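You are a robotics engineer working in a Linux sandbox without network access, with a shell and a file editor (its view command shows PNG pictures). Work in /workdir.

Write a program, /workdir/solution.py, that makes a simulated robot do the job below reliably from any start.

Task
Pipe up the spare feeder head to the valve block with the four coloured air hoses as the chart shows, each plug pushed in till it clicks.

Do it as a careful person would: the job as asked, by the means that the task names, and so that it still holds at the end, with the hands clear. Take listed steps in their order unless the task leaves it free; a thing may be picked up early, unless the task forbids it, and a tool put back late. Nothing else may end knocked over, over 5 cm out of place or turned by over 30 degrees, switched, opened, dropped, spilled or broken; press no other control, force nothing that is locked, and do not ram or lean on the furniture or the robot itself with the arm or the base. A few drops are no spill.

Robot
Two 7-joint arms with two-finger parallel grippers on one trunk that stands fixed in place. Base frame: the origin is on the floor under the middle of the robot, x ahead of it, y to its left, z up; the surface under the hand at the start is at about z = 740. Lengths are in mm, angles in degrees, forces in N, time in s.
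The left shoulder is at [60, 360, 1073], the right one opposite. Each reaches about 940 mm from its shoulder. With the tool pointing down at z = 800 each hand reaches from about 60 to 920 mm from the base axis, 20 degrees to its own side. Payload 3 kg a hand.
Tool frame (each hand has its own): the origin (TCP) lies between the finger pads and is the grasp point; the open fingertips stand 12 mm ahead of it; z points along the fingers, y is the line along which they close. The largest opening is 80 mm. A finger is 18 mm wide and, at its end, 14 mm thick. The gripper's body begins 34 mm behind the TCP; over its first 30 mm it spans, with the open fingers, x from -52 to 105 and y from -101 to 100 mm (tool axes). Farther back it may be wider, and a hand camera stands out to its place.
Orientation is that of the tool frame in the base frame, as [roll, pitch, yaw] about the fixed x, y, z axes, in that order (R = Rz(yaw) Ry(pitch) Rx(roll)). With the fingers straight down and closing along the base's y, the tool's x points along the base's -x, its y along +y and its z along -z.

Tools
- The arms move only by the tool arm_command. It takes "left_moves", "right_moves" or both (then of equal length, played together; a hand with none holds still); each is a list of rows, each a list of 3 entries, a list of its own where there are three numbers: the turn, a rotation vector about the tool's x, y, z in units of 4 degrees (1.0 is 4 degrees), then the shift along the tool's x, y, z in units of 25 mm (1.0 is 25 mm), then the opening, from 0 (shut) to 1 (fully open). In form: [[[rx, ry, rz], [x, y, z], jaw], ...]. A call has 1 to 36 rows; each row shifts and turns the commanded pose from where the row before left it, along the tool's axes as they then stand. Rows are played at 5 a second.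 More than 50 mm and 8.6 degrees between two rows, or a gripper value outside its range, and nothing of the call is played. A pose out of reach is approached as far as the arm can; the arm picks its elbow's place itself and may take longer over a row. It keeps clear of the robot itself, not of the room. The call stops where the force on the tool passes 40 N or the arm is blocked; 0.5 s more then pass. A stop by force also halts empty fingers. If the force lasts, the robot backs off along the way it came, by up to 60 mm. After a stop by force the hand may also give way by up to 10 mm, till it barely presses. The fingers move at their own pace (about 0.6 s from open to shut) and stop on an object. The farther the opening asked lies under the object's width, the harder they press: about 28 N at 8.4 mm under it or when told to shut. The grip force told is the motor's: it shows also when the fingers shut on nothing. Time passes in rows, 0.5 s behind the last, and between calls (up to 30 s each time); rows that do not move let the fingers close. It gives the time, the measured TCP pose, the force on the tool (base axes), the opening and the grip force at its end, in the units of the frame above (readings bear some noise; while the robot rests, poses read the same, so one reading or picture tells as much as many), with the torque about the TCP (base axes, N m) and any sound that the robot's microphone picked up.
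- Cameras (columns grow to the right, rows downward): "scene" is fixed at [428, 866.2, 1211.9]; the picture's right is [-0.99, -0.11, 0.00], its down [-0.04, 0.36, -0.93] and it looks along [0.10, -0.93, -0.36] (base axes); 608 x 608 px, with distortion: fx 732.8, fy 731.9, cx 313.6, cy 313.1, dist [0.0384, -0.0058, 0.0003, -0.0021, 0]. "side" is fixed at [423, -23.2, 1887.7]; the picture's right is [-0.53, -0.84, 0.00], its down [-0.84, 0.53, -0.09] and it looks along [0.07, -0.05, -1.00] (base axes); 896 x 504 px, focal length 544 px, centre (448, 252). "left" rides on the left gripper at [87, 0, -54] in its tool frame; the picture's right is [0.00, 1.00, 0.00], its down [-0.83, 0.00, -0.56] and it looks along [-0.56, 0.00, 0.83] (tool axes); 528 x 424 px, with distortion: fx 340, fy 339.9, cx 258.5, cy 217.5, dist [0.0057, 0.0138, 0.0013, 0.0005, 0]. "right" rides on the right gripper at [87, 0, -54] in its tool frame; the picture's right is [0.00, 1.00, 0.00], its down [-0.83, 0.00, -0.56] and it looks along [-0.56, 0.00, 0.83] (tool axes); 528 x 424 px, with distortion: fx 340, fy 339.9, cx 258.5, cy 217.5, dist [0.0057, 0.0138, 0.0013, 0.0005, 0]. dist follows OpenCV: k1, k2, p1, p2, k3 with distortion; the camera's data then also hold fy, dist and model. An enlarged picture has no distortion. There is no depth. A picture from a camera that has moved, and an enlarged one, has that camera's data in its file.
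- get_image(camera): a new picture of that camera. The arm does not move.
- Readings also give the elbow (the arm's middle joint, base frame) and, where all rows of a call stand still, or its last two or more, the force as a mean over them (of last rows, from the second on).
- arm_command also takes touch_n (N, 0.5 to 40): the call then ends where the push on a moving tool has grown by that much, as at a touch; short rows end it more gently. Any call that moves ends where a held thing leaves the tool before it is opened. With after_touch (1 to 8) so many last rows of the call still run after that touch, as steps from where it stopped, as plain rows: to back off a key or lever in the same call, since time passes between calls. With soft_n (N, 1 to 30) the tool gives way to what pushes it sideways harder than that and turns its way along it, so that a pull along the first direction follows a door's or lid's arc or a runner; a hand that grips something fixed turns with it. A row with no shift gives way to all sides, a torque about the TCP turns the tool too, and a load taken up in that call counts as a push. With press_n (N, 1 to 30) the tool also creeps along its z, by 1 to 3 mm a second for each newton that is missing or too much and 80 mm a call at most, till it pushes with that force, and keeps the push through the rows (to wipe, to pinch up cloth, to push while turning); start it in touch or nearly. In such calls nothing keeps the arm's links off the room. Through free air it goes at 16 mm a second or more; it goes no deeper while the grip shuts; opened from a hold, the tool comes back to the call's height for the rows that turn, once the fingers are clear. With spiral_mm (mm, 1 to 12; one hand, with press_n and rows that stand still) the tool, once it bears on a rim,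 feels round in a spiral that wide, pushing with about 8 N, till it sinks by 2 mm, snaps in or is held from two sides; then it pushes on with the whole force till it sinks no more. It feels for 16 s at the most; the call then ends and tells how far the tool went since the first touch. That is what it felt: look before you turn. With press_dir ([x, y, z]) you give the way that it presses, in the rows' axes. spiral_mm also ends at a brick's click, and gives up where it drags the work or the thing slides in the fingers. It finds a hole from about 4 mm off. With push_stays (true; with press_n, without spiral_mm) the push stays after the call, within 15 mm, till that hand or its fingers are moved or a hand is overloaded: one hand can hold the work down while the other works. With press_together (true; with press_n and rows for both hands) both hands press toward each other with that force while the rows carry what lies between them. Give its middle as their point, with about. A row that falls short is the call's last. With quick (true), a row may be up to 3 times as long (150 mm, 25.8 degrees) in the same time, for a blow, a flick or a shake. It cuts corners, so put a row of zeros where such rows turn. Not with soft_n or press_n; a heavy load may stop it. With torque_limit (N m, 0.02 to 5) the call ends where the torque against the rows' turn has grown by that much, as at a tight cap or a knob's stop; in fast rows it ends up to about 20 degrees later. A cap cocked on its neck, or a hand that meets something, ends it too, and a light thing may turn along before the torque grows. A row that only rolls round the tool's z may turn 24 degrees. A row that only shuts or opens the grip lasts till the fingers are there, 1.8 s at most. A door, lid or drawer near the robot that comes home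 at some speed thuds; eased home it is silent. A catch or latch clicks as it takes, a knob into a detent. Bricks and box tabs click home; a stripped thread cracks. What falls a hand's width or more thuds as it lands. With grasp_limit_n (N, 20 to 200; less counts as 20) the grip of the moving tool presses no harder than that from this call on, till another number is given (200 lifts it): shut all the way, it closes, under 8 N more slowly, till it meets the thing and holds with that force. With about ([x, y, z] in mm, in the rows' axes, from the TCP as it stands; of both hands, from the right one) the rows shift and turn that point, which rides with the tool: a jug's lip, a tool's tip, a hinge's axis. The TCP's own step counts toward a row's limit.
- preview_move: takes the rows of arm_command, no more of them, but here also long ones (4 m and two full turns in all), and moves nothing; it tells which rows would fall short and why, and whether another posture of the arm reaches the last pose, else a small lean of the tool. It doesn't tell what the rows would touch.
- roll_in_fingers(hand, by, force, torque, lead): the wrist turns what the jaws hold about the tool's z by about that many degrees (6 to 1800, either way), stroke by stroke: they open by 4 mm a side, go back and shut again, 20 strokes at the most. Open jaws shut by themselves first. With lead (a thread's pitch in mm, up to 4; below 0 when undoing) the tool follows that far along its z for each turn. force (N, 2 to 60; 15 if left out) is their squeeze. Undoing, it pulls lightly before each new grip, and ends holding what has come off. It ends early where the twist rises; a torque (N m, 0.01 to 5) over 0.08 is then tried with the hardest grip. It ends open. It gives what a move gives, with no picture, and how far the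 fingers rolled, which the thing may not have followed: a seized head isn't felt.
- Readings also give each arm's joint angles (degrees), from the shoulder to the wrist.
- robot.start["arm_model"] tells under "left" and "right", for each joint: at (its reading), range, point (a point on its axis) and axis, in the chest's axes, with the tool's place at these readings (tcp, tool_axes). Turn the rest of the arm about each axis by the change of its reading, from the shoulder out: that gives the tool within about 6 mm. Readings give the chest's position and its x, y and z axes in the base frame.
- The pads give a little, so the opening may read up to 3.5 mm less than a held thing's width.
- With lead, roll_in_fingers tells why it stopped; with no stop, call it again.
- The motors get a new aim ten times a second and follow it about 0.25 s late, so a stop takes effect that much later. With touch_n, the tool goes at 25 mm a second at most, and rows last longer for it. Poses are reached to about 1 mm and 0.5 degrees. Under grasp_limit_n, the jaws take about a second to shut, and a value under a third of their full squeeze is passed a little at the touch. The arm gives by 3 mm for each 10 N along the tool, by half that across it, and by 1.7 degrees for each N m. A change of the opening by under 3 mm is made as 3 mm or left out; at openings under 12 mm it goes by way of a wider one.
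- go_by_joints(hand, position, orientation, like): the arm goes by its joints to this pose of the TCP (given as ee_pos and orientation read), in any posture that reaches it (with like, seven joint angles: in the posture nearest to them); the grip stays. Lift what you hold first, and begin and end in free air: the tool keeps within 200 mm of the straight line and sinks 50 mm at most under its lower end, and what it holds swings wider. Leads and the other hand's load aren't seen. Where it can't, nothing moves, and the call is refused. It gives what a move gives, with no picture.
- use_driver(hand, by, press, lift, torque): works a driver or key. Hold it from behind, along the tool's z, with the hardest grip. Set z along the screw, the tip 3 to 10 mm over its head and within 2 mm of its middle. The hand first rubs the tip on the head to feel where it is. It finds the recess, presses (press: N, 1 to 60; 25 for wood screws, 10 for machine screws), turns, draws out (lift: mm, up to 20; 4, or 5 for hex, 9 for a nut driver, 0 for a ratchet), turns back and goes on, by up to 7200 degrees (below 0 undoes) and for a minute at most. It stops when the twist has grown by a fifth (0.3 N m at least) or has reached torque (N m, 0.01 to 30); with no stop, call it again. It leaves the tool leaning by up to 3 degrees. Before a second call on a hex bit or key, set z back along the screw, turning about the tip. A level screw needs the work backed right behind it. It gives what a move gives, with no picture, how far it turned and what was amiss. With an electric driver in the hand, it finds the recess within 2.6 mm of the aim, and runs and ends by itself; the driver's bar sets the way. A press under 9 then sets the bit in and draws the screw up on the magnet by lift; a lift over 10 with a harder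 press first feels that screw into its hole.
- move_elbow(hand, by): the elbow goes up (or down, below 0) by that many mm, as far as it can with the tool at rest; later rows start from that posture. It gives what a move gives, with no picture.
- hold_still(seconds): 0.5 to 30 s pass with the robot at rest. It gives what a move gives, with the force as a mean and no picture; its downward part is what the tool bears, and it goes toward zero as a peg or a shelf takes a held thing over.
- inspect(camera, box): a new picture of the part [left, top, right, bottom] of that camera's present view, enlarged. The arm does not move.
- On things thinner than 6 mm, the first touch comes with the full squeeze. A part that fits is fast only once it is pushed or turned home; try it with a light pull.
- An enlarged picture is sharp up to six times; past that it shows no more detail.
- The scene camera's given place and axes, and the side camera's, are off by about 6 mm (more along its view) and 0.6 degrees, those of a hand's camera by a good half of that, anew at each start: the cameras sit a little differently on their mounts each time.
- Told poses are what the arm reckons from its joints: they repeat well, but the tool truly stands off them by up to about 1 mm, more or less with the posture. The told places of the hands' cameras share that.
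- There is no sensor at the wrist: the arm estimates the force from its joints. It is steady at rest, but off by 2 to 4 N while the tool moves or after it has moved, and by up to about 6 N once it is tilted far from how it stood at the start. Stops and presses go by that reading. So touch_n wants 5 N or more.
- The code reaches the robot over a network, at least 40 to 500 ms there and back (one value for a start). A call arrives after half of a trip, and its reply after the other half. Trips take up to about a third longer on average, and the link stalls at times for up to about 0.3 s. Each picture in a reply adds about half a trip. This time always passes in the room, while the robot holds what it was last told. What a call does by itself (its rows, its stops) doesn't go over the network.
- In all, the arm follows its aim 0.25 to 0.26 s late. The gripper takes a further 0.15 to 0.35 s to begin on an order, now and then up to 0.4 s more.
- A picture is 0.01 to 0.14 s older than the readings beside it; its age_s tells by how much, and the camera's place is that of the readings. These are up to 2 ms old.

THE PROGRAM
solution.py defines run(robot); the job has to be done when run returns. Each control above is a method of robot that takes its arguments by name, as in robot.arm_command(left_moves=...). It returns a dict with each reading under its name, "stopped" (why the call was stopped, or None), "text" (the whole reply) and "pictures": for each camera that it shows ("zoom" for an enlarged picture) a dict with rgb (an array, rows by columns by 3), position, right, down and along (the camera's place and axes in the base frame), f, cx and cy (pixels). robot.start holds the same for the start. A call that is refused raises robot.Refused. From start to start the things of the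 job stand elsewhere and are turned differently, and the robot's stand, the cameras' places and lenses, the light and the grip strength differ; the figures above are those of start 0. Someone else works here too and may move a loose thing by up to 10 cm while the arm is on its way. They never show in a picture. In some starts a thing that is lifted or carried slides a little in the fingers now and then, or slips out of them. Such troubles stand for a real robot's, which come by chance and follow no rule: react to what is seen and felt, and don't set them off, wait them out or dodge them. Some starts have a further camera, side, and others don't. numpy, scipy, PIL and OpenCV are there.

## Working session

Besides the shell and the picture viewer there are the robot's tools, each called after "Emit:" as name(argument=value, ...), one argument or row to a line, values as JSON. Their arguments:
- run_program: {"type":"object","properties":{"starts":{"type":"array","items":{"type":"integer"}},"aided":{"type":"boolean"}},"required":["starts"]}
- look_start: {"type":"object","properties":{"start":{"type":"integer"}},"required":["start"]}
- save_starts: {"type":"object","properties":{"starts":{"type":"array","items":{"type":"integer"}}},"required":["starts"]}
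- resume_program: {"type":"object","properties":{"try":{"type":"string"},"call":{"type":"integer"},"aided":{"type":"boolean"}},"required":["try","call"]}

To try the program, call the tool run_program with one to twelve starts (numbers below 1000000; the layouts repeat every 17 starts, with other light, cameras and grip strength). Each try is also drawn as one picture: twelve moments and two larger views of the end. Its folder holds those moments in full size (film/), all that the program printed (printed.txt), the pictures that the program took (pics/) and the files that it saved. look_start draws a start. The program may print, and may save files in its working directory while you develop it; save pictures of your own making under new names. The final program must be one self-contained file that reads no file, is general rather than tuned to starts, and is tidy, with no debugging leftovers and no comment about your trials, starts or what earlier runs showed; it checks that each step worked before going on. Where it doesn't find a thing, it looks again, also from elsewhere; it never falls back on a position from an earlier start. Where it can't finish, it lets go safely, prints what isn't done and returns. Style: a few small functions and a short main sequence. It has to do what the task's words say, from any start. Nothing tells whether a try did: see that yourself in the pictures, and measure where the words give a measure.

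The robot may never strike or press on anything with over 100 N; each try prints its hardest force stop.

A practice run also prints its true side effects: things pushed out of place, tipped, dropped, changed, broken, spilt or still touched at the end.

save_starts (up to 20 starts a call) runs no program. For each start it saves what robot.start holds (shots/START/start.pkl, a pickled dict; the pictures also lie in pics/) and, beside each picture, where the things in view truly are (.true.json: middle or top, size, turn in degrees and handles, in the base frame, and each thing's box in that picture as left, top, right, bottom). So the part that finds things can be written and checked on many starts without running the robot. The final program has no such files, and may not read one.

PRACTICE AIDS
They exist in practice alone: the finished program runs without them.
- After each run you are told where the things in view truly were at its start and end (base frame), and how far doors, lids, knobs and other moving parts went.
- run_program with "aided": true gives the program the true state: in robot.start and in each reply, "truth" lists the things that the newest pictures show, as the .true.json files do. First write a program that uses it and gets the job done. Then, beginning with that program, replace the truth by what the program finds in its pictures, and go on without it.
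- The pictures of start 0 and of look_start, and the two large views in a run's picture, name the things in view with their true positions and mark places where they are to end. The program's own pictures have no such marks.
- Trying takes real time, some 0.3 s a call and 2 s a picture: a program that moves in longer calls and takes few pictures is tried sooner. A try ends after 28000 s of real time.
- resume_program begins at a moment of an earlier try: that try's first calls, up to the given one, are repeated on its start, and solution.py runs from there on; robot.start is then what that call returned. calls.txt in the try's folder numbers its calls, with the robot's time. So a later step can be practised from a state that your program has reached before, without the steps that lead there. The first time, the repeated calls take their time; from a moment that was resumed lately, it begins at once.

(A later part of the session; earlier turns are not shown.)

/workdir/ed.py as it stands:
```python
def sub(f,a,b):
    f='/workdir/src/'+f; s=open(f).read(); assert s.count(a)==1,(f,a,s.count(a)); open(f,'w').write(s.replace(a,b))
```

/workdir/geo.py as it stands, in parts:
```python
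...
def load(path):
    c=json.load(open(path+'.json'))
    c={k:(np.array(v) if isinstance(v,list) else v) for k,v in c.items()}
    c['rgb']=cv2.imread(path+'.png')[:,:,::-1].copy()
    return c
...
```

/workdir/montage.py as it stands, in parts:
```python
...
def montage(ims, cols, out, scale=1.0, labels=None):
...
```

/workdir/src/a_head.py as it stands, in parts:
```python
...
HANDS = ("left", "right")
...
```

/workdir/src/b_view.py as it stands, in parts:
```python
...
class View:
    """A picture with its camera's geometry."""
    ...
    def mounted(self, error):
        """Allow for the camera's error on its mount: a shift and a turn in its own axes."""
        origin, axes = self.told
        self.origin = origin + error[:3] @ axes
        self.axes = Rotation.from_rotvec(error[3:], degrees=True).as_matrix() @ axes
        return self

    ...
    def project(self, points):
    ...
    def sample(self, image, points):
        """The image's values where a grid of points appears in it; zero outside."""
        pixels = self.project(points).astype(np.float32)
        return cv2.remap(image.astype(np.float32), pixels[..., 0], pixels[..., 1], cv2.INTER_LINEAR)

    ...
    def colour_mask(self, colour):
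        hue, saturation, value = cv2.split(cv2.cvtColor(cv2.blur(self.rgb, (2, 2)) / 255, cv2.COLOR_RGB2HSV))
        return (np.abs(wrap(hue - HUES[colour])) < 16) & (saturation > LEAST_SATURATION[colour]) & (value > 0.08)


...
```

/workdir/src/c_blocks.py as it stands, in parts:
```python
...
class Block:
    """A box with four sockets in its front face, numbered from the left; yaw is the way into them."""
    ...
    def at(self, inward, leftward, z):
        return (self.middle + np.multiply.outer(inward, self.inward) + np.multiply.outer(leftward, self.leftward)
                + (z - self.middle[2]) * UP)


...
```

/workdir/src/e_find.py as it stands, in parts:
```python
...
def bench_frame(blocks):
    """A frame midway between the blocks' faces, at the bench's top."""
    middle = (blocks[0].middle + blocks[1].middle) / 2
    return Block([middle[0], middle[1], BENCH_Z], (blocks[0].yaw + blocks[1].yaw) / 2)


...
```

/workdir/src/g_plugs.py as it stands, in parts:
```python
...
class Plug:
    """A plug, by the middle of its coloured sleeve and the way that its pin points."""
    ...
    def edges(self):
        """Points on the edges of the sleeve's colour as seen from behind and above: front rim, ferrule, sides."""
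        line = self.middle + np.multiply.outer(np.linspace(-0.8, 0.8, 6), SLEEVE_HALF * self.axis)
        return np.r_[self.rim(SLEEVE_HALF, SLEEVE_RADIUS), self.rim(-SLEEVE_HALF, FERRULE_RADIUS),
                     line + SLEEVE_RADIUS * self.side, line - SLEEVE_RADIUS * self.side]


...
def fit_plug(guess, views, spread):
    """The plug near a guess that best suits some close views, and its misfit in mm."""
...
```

View /workdir/v/m.png

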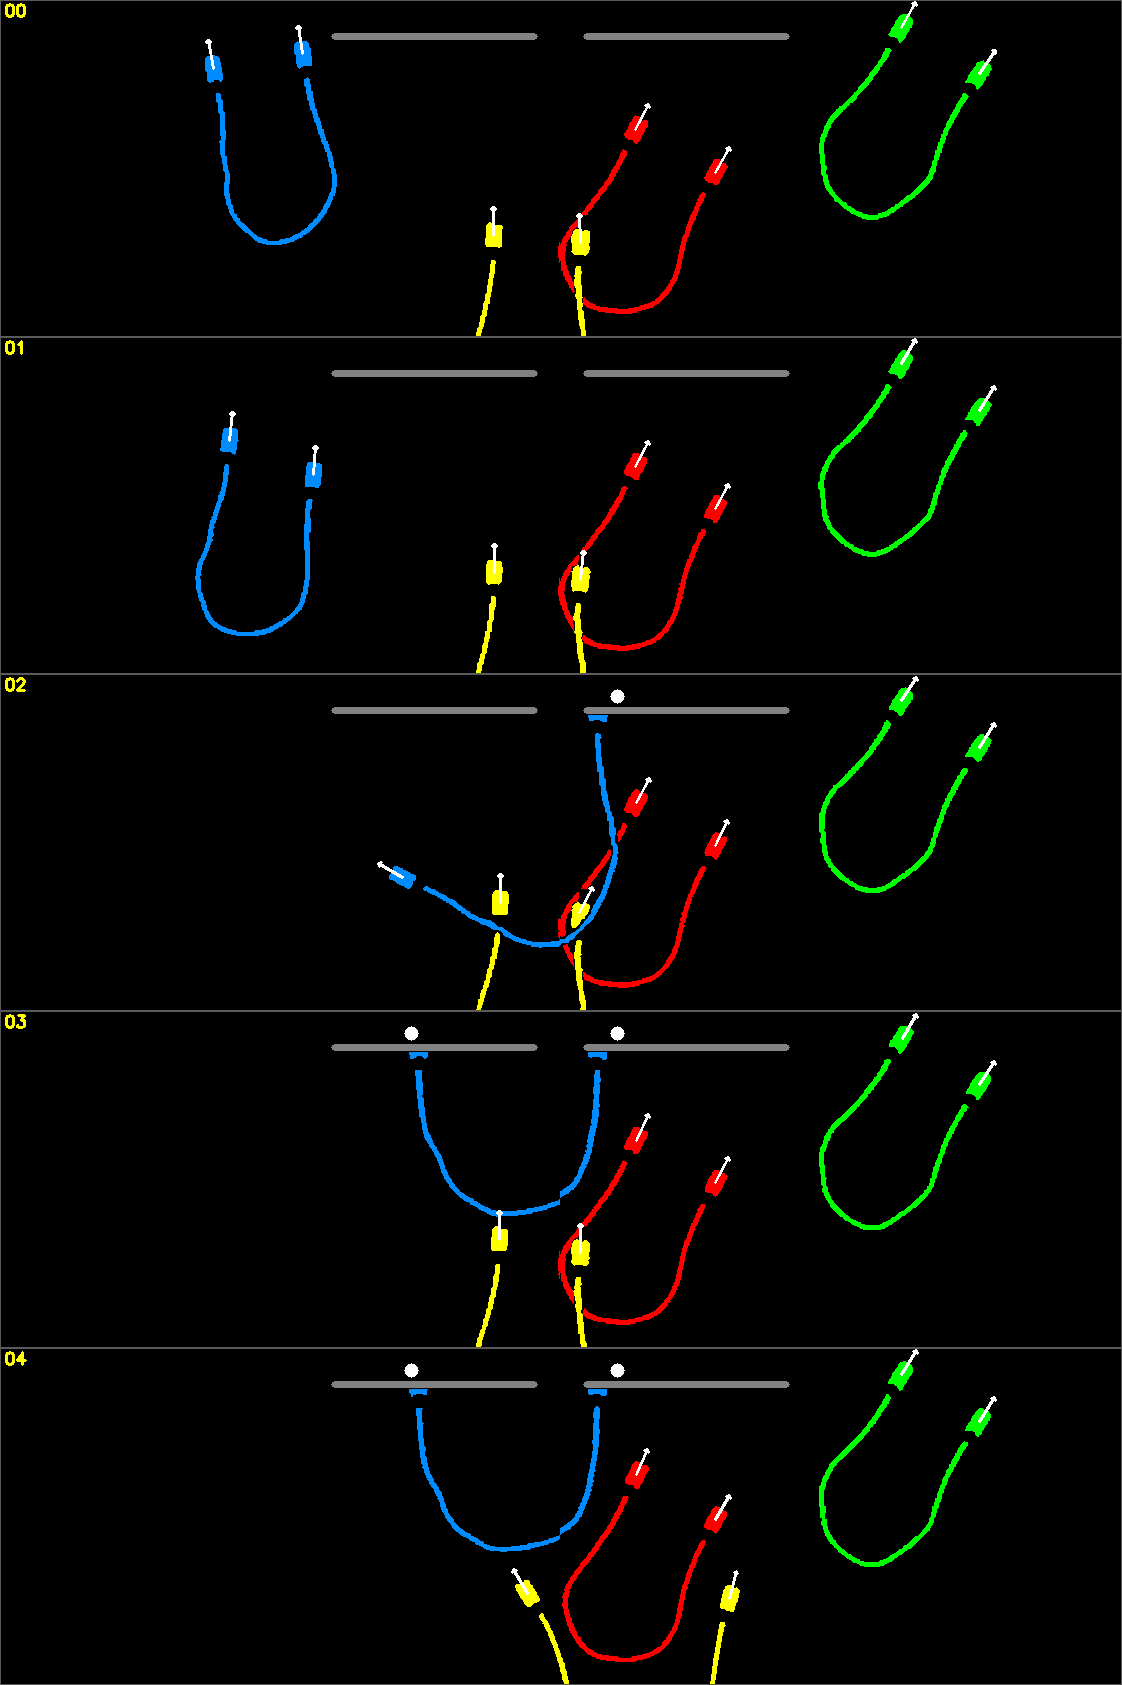

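View /workdir/runs/024_start32/film.png

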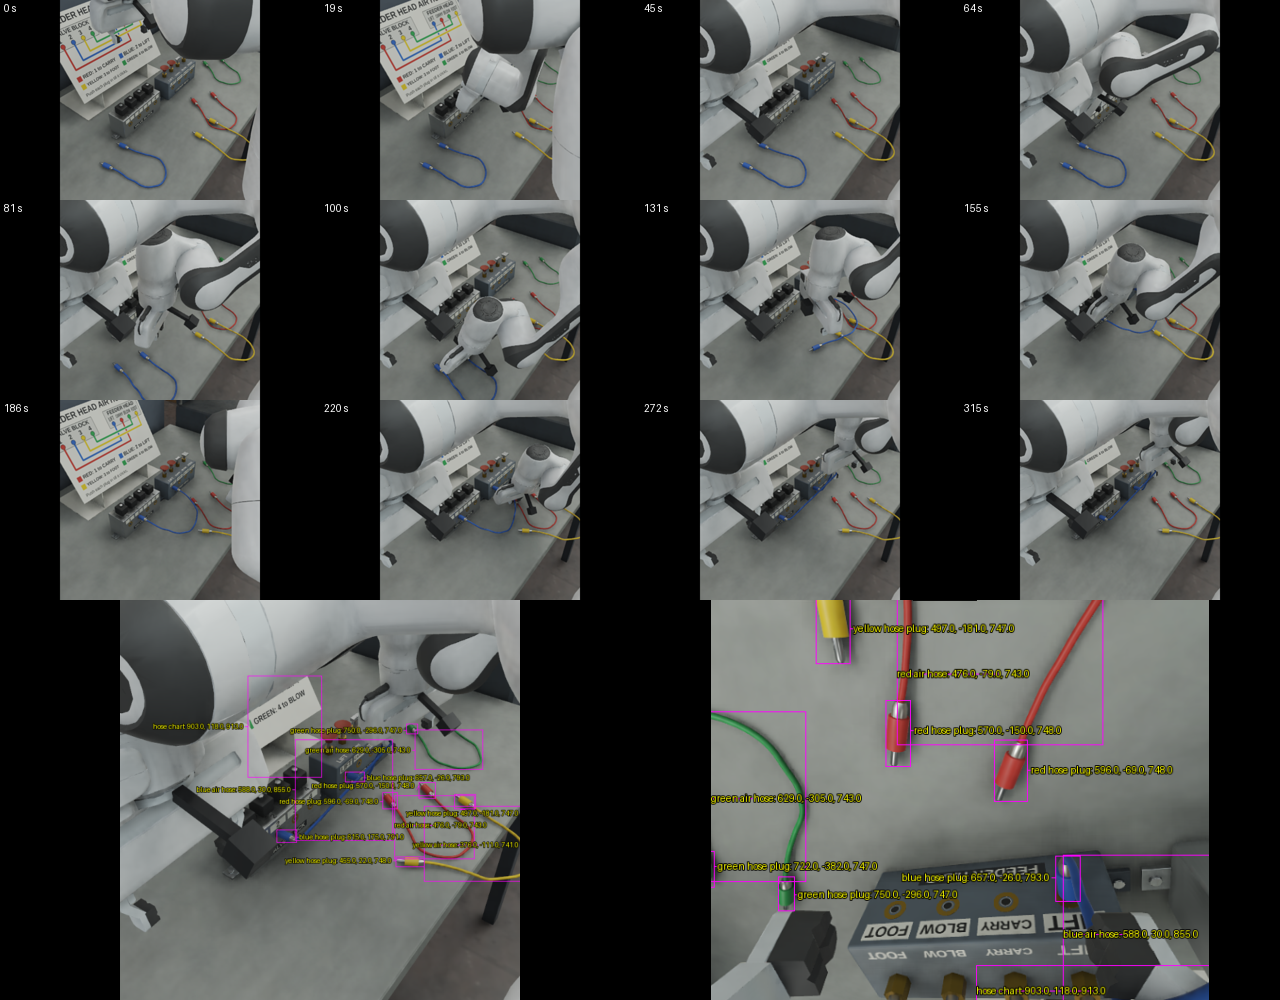

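```bash
cd /workdir && ls runs/024_start32/film runs/024_start32/pics | tail -70; cat montage.py; grep -n "SURVEY 4" -A100 runs/024_start32/log.txt | grep "get_image\|inspect" | head
```

```text
077_right.json
077_right.png
078_zoom.json
078_zoom.png
079_zoom.json
079_zoom.png
084_right.json
084_right.png
085_zoom.json
085_zoom.png
087_right.json
087_right.png
088_zoom.json
088_zoom.png
096_right.json
096_right.png
097_zoom.json
097_zoom.png
108_left.json
108_left.png
109_right.json
109_right.png
110_zoom.json
110_zoom.png
111_zoom.json
111_zoom.png
116_right.json
116_right.png
117_zoom.json
117_zoom.png
119_right.json
119_right.png
120_zoom.json
120_zoom.png
127_right.json
127_right.png
128_zoom.json
128_zoom.png
139_left.json
139_left.png
140_right.json
140_right.png
141_zoom.json
141_zoom.png
142_zoom.json
142_zoom.png
149_left.json
149_left.png
150_zoom.json
150_zoom.png
152_left.json
152_left.png
153_zoom.json
153_zoom.png
169_left.json
169_left.png
170_right.json
170_right.png
171_zoom.json
171_zoom.png
172_zoom.json
172_zoom.png
176_right.json
176_right.png
177_zoom.json
177_zoom.png
180_right.json
180_right.png
181_zoom.json
181_zoom.png
import sys, cv2, numpy as np
def montage(ims, cols, out, scale=1.0, labels=None):
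    ims=[cv2.imread(i) if isinstance(i,str) else i for i in ims]
    ims=[cv2.resize(i,None,fx=scale,fy=scale,interpolation=cv2.INTER_AREA if scale<1 else cv2.INTER_CUBIC) for i in ims]
    h=max(i.shape[0] for i in ims); w=max(i.shape[1] for i in ims)
    rows=(len(ims)+cols-1)//cols
    M=np.zeros((rows*h,cols*w,3),np.uint8)
    for k,i in enumerate(ims):
        if i.ndim==2: i=cv2.cvtColor(i,cv2.COLOR_GRAY2BGR)
        i=i.copy()
        if labels: cv2.putText(i,str(labels[k]),(4,16),0,0.55,(0,255,255),2)
        M[(k//cols)*h:(k//cols)*h+i.shape[0],(k%cols)*w:(k%cols)*w+i.shape[1]]=i
    cv2.imwrite(out,M)
155-# 149 get_image right
156-# 150 inspect right
158-# 152 get_image right
159-# 153 inspect right
```

```bash
cd /workdir && ls runs/024_start32/film; python3 -c "
from montage import *
import glob
f=sorted(glob.glob('runs/024_start32/film/*'))
ims=[cv2.imread(x) for x in f if x.endswith('png')]
print([i.shape for i in ims])
a=[i[80:420,150:560] for i in ims[9:12]]
a.append(cv2.imread('runs/024_start32/pics/180_right.png')[:340,50:460])
montage(a,2,'v/a.png',1.8)
"
```

```text
00_0s.png
01_19s.png
02_45s.png
03_64s.png
04_81s.png
05_100s.png
06_131s.png
07_155s.png
08_186s.png
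09_220s.png
10_272s.png
11_315s.png
[(400, 640, 3), (400, 640, 3), (400, 640, 3), (400, 640, 3), (400, 640, 3), (400, 640, 3), (400, 640, 3), (400, 640, 3), (400, 640, 3), (400, 640, 3), (400, 640, 3), (400, 640, 3)]
```

View /workdir/v/a.png

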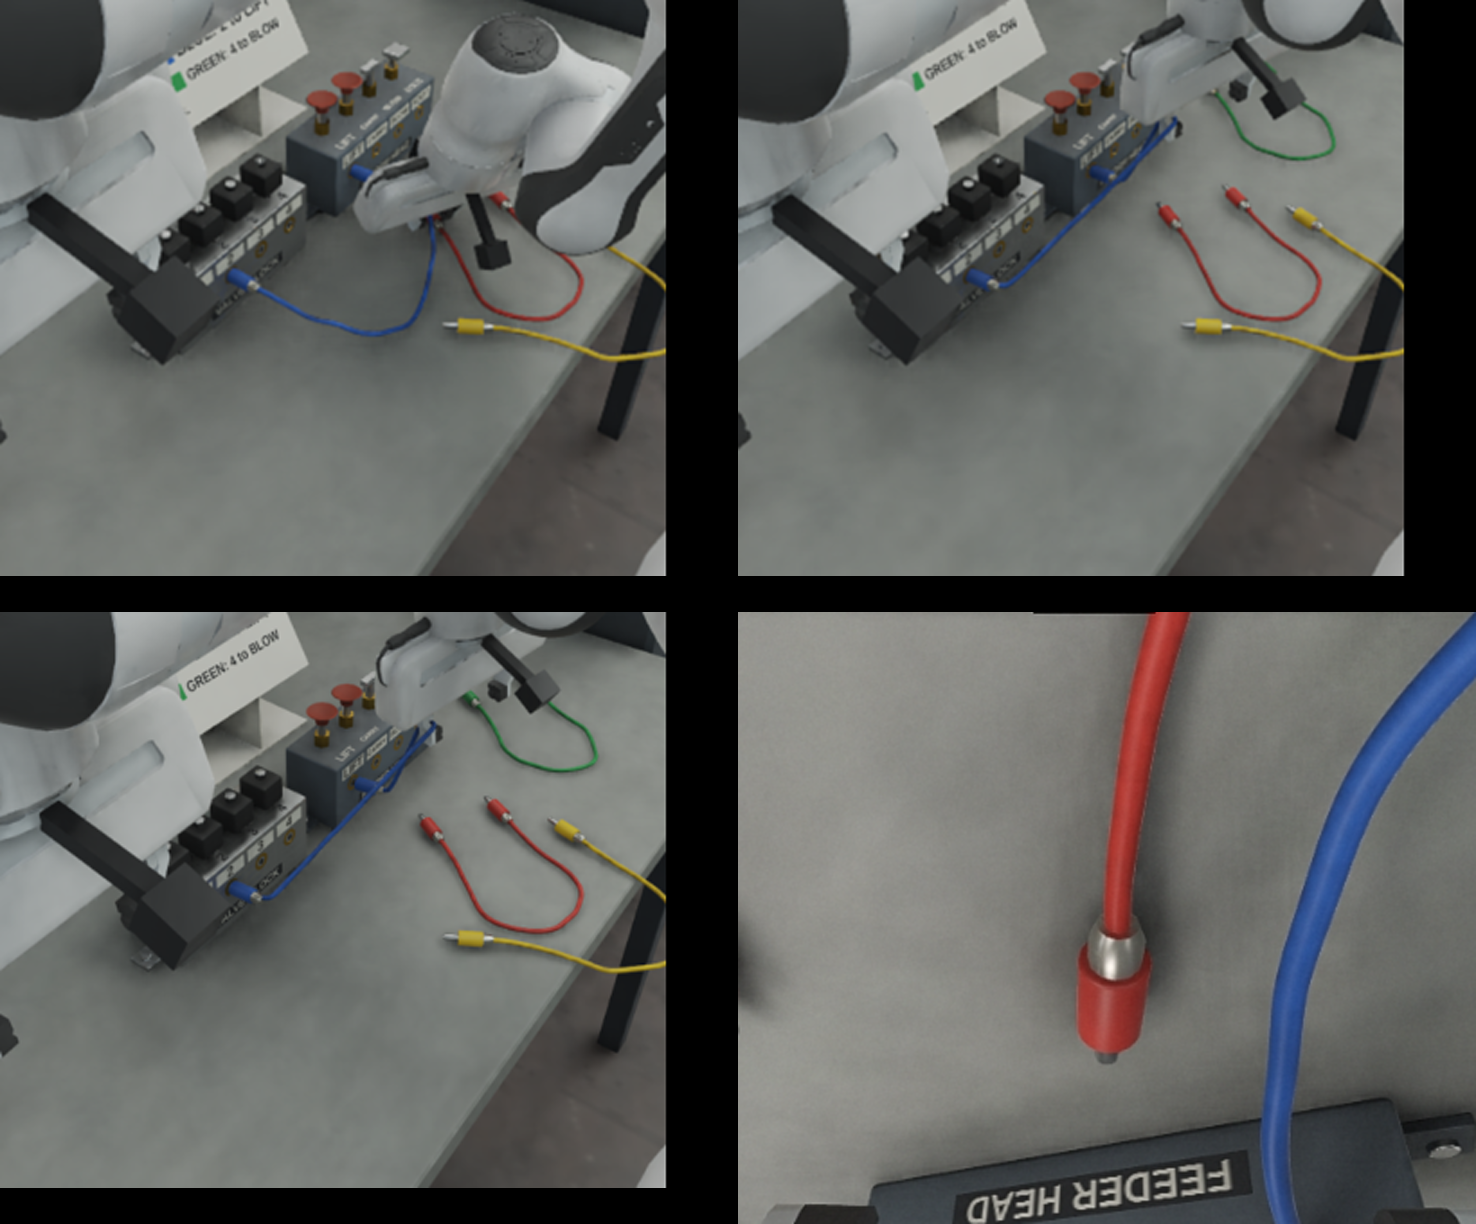

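```bash
cd /workdir && python3 - <<'E'
import cv2
from montage import *
ids=[5,6,7,8,10,11,12,13,17,21,22,24]
ims=[cv2.copyMakeBorder(cv2.imread(f'runs/024_start49/map{i:02d}.png')[:,300:850],1,1,1,1,cv2.BORDER_CONSTANT,value=(90,90,90)) for i in ids]
montage(ims,3,'v/m.png',0.9,ids)
E
grep -n "SURVEY 8" -A14 runs/024_start49/log.txt | cut -c1-200; grep -ho "'stopped[^']*'" runs/02*/log.txt | sed 's/[0-9.]\+/N/g' | sort | uniq -c
```

```text
263:SURVEY 8 done 3
264-# 237 414.4 l 9  [356.8, 455.4, 1109.4] [179.9, -10.0, -167.3] F [-0.1, 1.5, 0.1] o 79.9 J [5, -40, -18, 146, -11, 83, 7] ['stops so far: 3, the hardest at 59 N']
265-CONNECT red 1 right [-194.4    2.1] 79
266-# 239 418.7 r 15  [470.2, -8.0, 876.4] [-179.9, 4.9, -87.3] F [0.2, -0.9, -1.0] o 79.9 J [48, 16, -8, 131, 12, 31, -62] ['stops so far: 3, the hardest at 59 N']
267-# 240 get_image right
268-# 241 inspect right
269-# 242 421.6 r 5  [470.6, -15.4, 809.0] [-180.0, 19.9, -87.6] F [-0.4, -0.7, -0.7] o 79.9 J [31, 24, 10, 133, 47, 16, -98] ['stops so far: 3, the hardest at 59 N']
270-# 243 get_image right
271-# 244 inspect right
272-   lying [-3.   0.2 -3.8] -1 6.4 1.52
273-TROUBLE the red plug does not lie as it seemed to
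274-# 245 424.5 r 2  [470.5, -15.4, 809.0] [-180.0, 19.9, -87.6] F [-0.4, -0.5, -0.8] o 25.0 J [31, 24, 10, 133, 47, 16, -98] ['stops so far: 3, the hardest at 59 N']
275-# 246 426.1 r 4  [471.6, -28.9, 846.5] [-180.0, 19.9, -87.6] F [0.6, -0.4, -1.4] o 25.0 J [31, 18, 8, 136, 43, 20, -94] ['stops so far: 3, the hardest at 59 N']
276-# 247 427.4 r 2  [471.1, -28.7, 909.4] [-180.0, 19.8, -87.6] F [1.2, -1.8, -1.1] o 25.0 J [32, 8, 6, 137, 36, 27, -86] ['stops so far: 3, the hardest at 59 N']
277-# 248 431.4 r 16  [603.3, -203.9, 1109.2] [-179.8, -25.1, -166.8] F [1.2, 1.9, 1.2] o 79.9 J [25, 19, -11, 85, 4, 101, 0] ['stops so far: 3, the hardest at 59 N']
      1 'stopped (right hand): the force on the tool passed its limit at N N (the readings are from after the stop); the commanded pose is now the measured one'
    116 'stopped in row N (left hand): it sank and bears again, or is held from two sides; the commanded pose is now the measured one'
      1 'stopped in row N (left hand): the force on the tool passed its limit at N N (the readings are from after the stop); the commanded pose is now the measured one'
    115 'stopped in row N (right hand): it sank and bears again, or is held from two sides; the commanded pose is now the measured one'
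     95 'stopped in row N (right hand): the force on the tool passed its limit at N N (the readings are from after the stop); the commanded pose is now the measured one'
```

View /workdir/v/m.png

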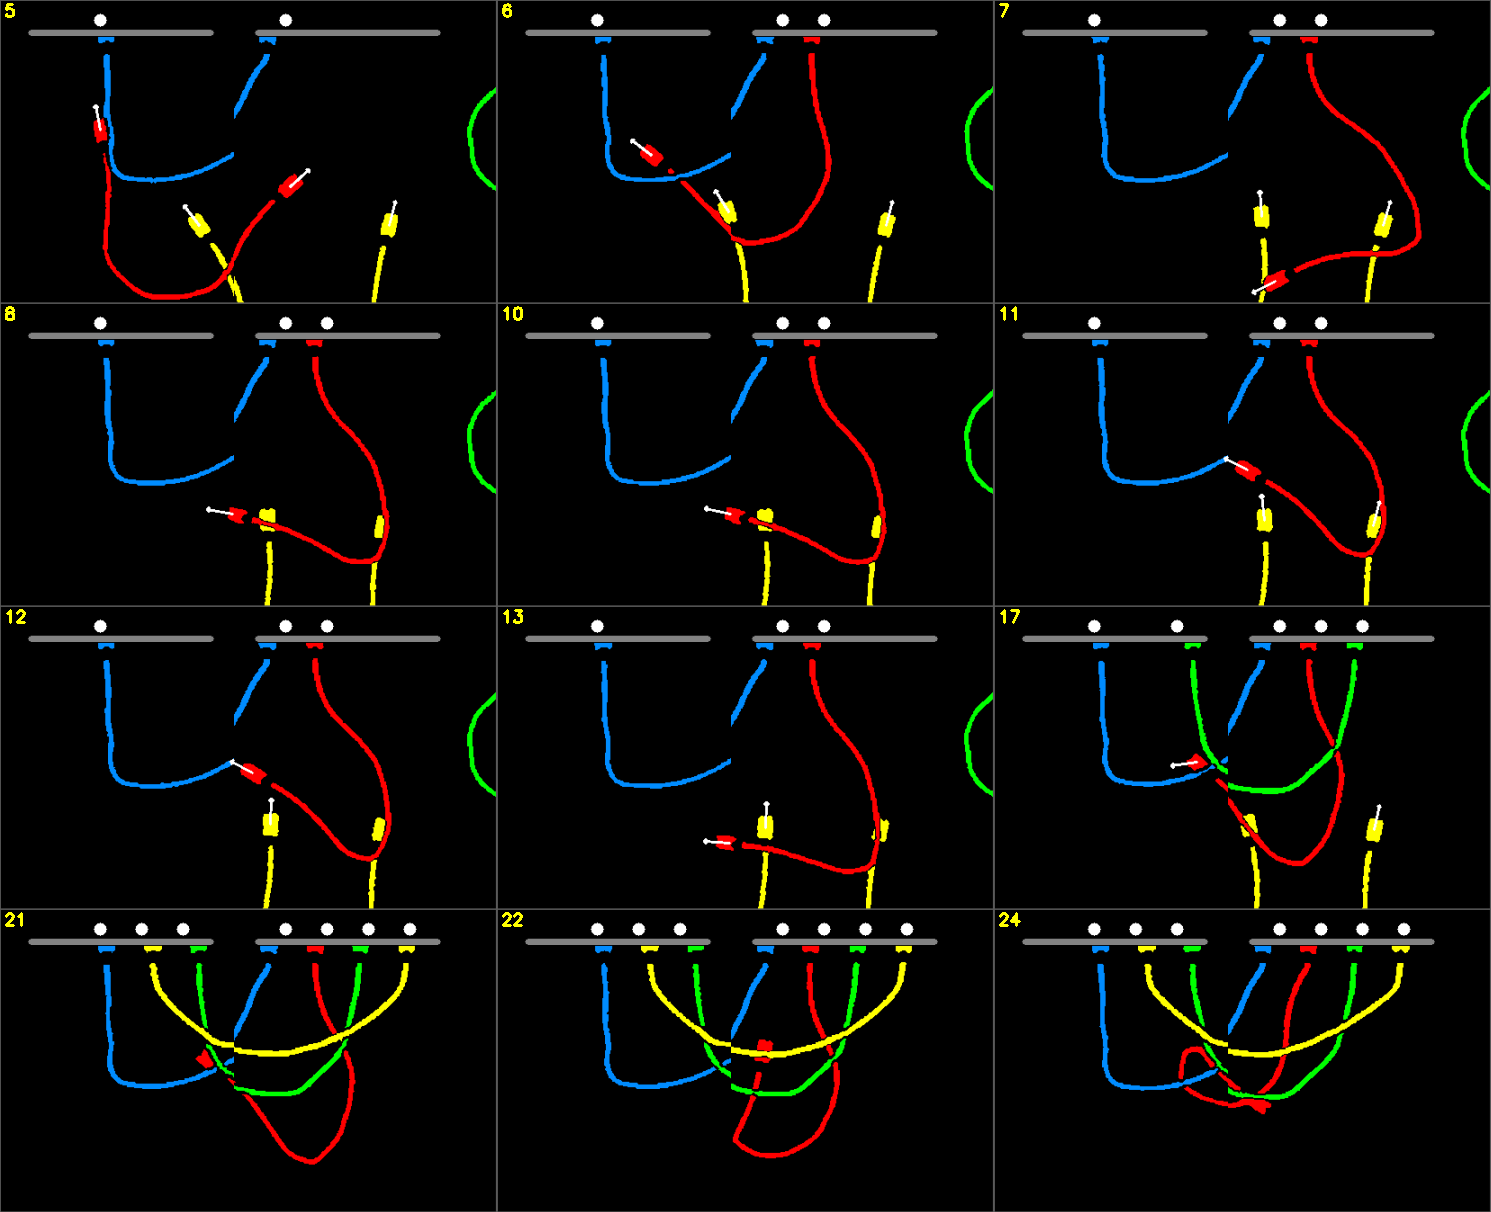

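```bash
cd /workdir && cat dev.py; grep -n "" runs/024_start49/calls.txt | sed -n 236,246p | cut -c1-200; ls runs/024_start49/pics | grep zoom.png | tr '\n' ' '
```

```text
import glob, json, sys, os, numpy as np, cv2
from geo import load
from montage import montage
np.set_printoptions(precision=1,suppress=True,linewidth=200)
def source(): return ''.join(open(f).read() for f in sorted(glob.glob('/workdir/src/*.py')))
exec(compile(source(),'main','exec'))
def truth(s):
    T={}
    for c in ['scene','side','left','right']:
        for t in json.load(open(f'/workdir/shots/{s}/pics/000_{c}.true.json'))['things']: T[(t['name'],tuple(t['centre']))]=t
    return list(T.values())
import pickle
def saved_survey(run):
    R=glob.glob(f'/workdir/runs/{run}')[0]+'/'
    cal=pickle.load(open(R+'cal.pkl','rb')); blocks=[Block(*b) for b in cal['blocks']]; bench=bench_frame(blocks)
    fs=[sorted(glob.glob(R+f'pics/*_{h}.png'))[-1][:-4] for h in HANDS]
    views=[View(load(f),cal['gains'][h]).mounted(cal['mounts'][h]) for h,f in enumerate(fs)]
    return Map(views,bench),bench,blocks
BGR=dict(red=(0,0,255),yellow=(0,255,255),green=(0,255,0),blue=(255,140,0))
def draw(S):
    im=np.zeros(S.places.shape,np.uint8)
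    for c,b in BGR.items(): im[S.masks[c]]=b
    return im[::-1,::-1].copy()
def px(bench,p):
    i,l=bench.local(p); return int(round(BENCH_HALF-1-l)),int(round(BESIDE_BLOCKS-1-i))
SAVED=[f'015_start{s}' for s in (2,4,5,9,10,11,14,15,16)]+['016_start6','016_start13']

def LOG(*a): print(*a)
def TRUTH(p): pass
class FakeArm:
    def __init__(s,h): s.hand=h; s.side=1 if h=='left' else -1
    def reaches(s,*p): return True
CHART={'red': (0, 1), 'yellow': (2, 3), 'green': (3, 2), 'blue': (1, 0)}
236:236 411.3 s inspect
237:237 414.4 s arm_command
238:238 414.9 s preview_move
239:239 418.7 s arm_command
240:240 419.0 s get_image
241:241 419.6 s inspect
242:242 421.6 s arm_command
243:243 421.9 s get_image
244:244 422.4 s inspect
245:245 424.5 s arm_command
246:246 426.1 s arm_command
057_zoom.png 058_zoom.png 079_zoom.png 080_zoom.png 086_zoom.png 090_zoom.png 099_zoom.png 112_zoom.png 113_zoom.png 119_zoom.png 122_zoom.png 130_zoom.png 143_zoom.png 144_zoom.png 150_zoom.png 153_zoom.png 171_zoom.png 172_zoom.png 177_zoom.png 181_zoom.png 199_zoom.png 200_zoom.png 205_zoom.png 209_zoom.png 216_zoom.png 229_zoom.png 230_zoom.png 247_zoom.png 248_zoom.png 256_zoom.png 259_zoom.png 273_zoom.png 274_zoom.png 280_zoom.png 283_zoom.png 291_zoom.png 292_zoom.png 298_zoom.png 301_zoom.png 309_zoom.png 310_zoom.png 327_zoom.png 328_zoom.png 342_zoom.png 343_zoom.png 364_zoom.png 365_zoom.png 384_zoom.png 385_zoom.png 390_zoom.png 393_zoom.png 401_zoom.png 432_zoom.png 433_zoom.png 455_zoom.png 456_zoom.png 463_zoom.png 466_zoom.png 474_zoom.png 485_zoom.png 486_zoom.png 503_zoom.png 504_zoom.png 509_zoom.png 512_zoom.png 520_zoom.png 531_zoom.png 532_zoom.png 537_zoom.png 540_zoom.png 554_zoom.png 555_zoom.png 560_zoom.png 563_zoom.png 570_zoom.png 584_zoom.png 585_zoom.png 604_zoom.png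 605_zoom.png 627_zoom.png 628_zoom.png 649_zoom.png 650_zoom.png 655_zoom.png 656_zoom.png 661_zoom.png 662_zoom.png 667_zoom.png 668_zoom.png 673_zoom.png 674_zoom.png 679_zoom.png 680_zoom.png 685_zoom.png 686_zoom.png 691_zoom.png 692_zoom.png 697_zoom.png 698_zoom.png 703_zoom.png 704_zoom.png 709_zoom.png 710_zoom.png 716_zoom.png 717_zoom.png 722_zoom.png 723_zoom.png 728_zoom.png 729_zoom.png 734_zoom.png 735_zoom.png 740_zoom.png 741_zoom.png 746_zoom.png 747_zoom.png 
```

```bash
cd /workdir && cat > t40.py <<'E'
from dev import *
R='runs/024_start49/'
cal=pickle.load(open(R+'cal.pkl','rb')); blocks=[Block(*b) for b in cal['blocks']]; bench=bench_frame(blocks)
views=[View(load(R+f'pics/{n}_zoom'),cal['gains'][1]).mounted(cal['mounts'][1]) for n in (280,283)]
g=Plug('red',bench.at(-194.4,2.1,747.5),bench.yaw+79)
p,m=fit_plug(g,views,np.array([10,10,4,20,8])); print(p.middle,p.yaw,p.pitch,m)
ims=[]
for v in views:
    im=cv2.cvtColor(v.rgb.clip(0,255).astype(np.uint8),cv2.COLOR_RGB2BGR)
    for q in v.project(p.edges()): cv2.circle(im,tuple(q.round().astype(int).tolist()),2,(0,255,0),-1)
    ims+=[im,v.colour_mask('red').astype(np.uint8)*255]
montage(ims,2,'v/a.png',1)
E
python3 t40.py
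```

```text
[470.3 -10.5 743.7] 91.34391712430202 6.4137385223669785 1.5165854704208155
```

View /workdir/v/a.png

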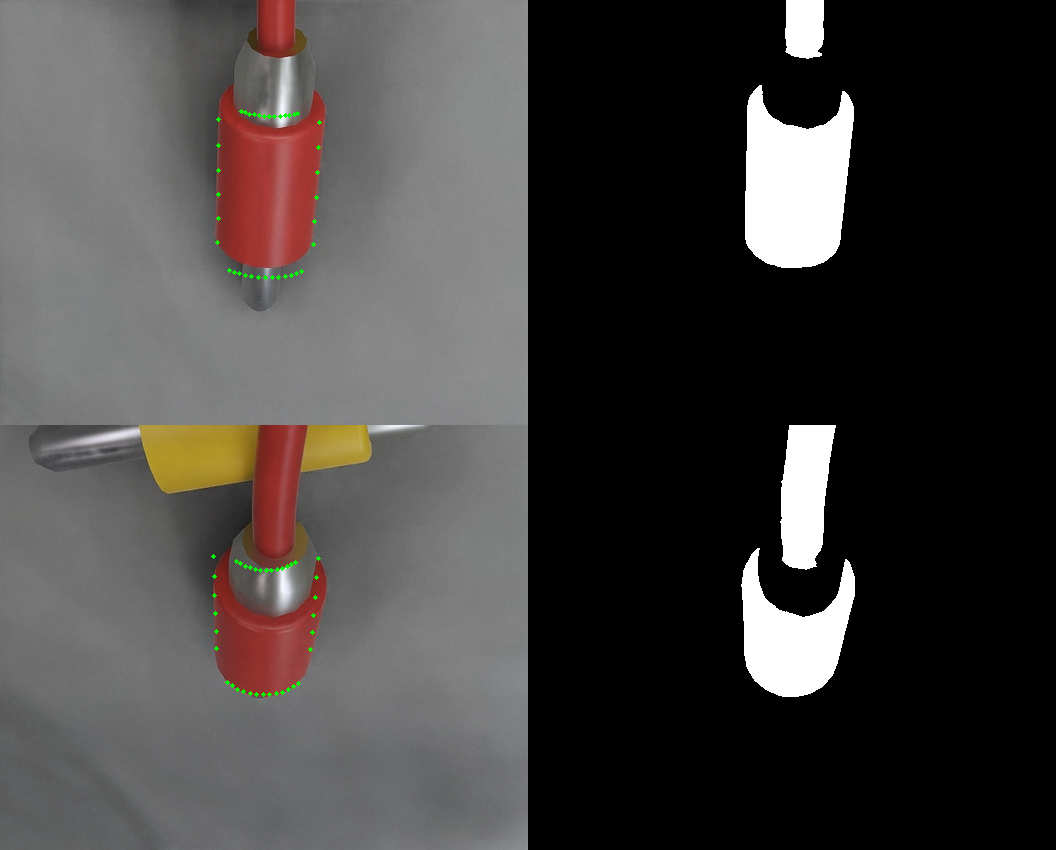

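```bash
cd /workdir && cat ed.py && python3 - <<'E'
from ed import sub
sub('g_plugs','''    fit = min((least_squares(misses, [along, 0, 0, 0, 0], loss="soft_l1", f_scale=0.3) for along in (0, 7, -7)),
              key=lambda fit: fit.cost)
''','''    starts = [[along, 0, up, 0, pitch] for along in (0, 7, -7) for up, pitch in ((0, 0), (5, -15))]
    fit = min((least_squares(misses, start, loss="soft_l1", f_scale=0.3) for start in starts), key=lambda fit: fit.cost)
''')
E
time python3 t40.py
cat > t41.py <<'E'
from dev import *
# height of piped hoses from both survey cameras
for run in sorted(glob.glob('runs/024_*'))+sorted(glob.glob('runs/021_*')):
    R=run+'/'
    cal=pickle.load(open(R+'cal.pkl','rb')); blocks=[Block(*b) for b in cal['blocks']]; bench=bench_frame(blocks)
    fs=[sorted(glob.glob(R+f'pics/*_{h}.png'))[-1][:-4] for h in HANDS]
    views=[View(load(f),cal['gains'][h]).mounted(cal['mounts'][h]) for h,f in enumerate(fs)]
    out=[]
    for c,(lo,hi) in dict(blue=(-90,40),green=(-40,90),red=(-110,40),yellow=(-40,110)).items():
        ms=[v.colour_mask(c) for v in views]; row=[]
        for i in (-50,-80,-110,-140,-160):
            inward,leftward=np.mgrid[i-8:i+8,lo:hi]
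            zs=np.arange(740,840,2)
            sc=[np.prod([v.sample(m,bench.at(inward,leftward,z)) for v,m in zip(views,ms)],0).sum() for z in zs]
            row.append('%3d'%(zs[np.argmax(sc)]-740) if max(sc)>40 else '  -')
        out.append(c[0]+':'+' '.join(row))
    print(run[5:],' | '.join(out))
E
python3 t41.py
```

```text
def sub(f,a,b):
    f='/workdir/src/'+f; s=open(f).read(); assert s.count(a)==1,(f,a,s.count(a)); open(f,'w').write(s.replace(a,b))
[470.3 -10.5 743.7] 91.34391712430202 6.4137385223669785 1.5165854704208155
024_start27 b: 48  42  34  28  22 | g: 48  42  32  22  14 | r:  -  38  26   -   - | y: 48  38  26   -   -
024_start30 b: 48  40  34  26  20 | g: 48  40  32  20  14 | r: 46  36  26   -   - | y: 48  38  22   -   -
024_start32 b: 46  40  30  18   - | g:  -   -   -   -   - | r:  -   6   4   2   - | y:  -   -   -   -   -
024_start33 b: 48  40  32  22  16 | g: 50  42  34  24  18 | r:  -  38  28   -   - | y: 50  40  24   -   -
024_start36 b: 48  42  34  26  20 | g: 48  42   -  24  18 | r:  -  36  26   -   - | y: 50  40  28   -   -
024_start39 b: 48  42  36  28  22 | g: 50  42   -  24  16 | r:  -  42  28   -   - | y: 48  40  26   -   -
024_start43 b: 48  40  30  20  10 | g: 48  42  34  26  20 | r:  -  36  26   -   - | y: 48  40  28   -   -
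024_start44 b: 48  40  32  22  14 | g: 48  42  32  24  18 | r: 44  34  22   -   - | y: 48  40  30   -   -
024_start48 b: 50  42  32  22  16 | g: 50  42   -  24  18 | r:  -  38  28   -   - | y: 50  40  24   -   -
024_start49 b: 48  48  42  32   - | g: 48  44   -  38  38 | r: 50  50  48  42   6 | y: 48  46  46   -   -
024_start61 b: 48  42  34  28  20 | g: 48  42  32  24  16 | r: 48  38  28   -   - | y: 48  40  28   -   -
024_start65 b: 48  40  32  22  12 | g: 48  42  34  26  20 | r:  -  36  26   -   - | y: 48  40  30   -   -
021_start20 b: 48  42  34  24  18 | g: 48  42  32  22  16 | r: 48  38  28   -   - | y: 48  40  28   -   -
021_start21 b: 46  40  34  26  20 | g: 48  42   -  22  14 | r:  -  36  26   -   - | y: 48  38  24   -   -
021_start22 b: 50  44  36  30  24 | g: 50  44   -  28  22 | r:  -  42  30   -   - | y: 50  42  26   -   -
021_start26 b: 48  42  36  26  18 | g: 50  44  36  30  26 | r:  -   -   -   -   - | y: 50  40  30   -   -
021_start27 b: 48  42  32  22  16 | g: 48  42  32  20  10 | r:  -   -   -   -   - | y:  -   -   -   -   -
021_start28 b: 50  44  36  28  22 | g: 50  42   -  22  20 | r:  -  38  24   -   - | y: 50  40  26   -   -
021_start29 b: 44  38  30  22  18 | g: 44  38  30   -   - | r: 44  36  26   -   - | y: 42  30  20   -   -
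021_start31 b: 48  40  30  20  14 | g: 48  42  34  26  20 | r:  -  38  28   -   - | y: 48  40  28   -   -Traceback (most recent call last):
  File "<stdin>", line 2, in <module>
  File "/workdir/ed.py", line 2, in sub
    f='/workdir/src/'+f; s=open(f).read(); assert s.count(a)==1,(f,a,s.count(a)); open(f,'w').write(s.replace(a,b))
                           ~~~~^^^
FileNotFoundError: [Errno 2] No such file or directory: '/workdir/src/g_plugs'

real	0m0.478s
user	0m0.666s
sys	0m0.012s
```

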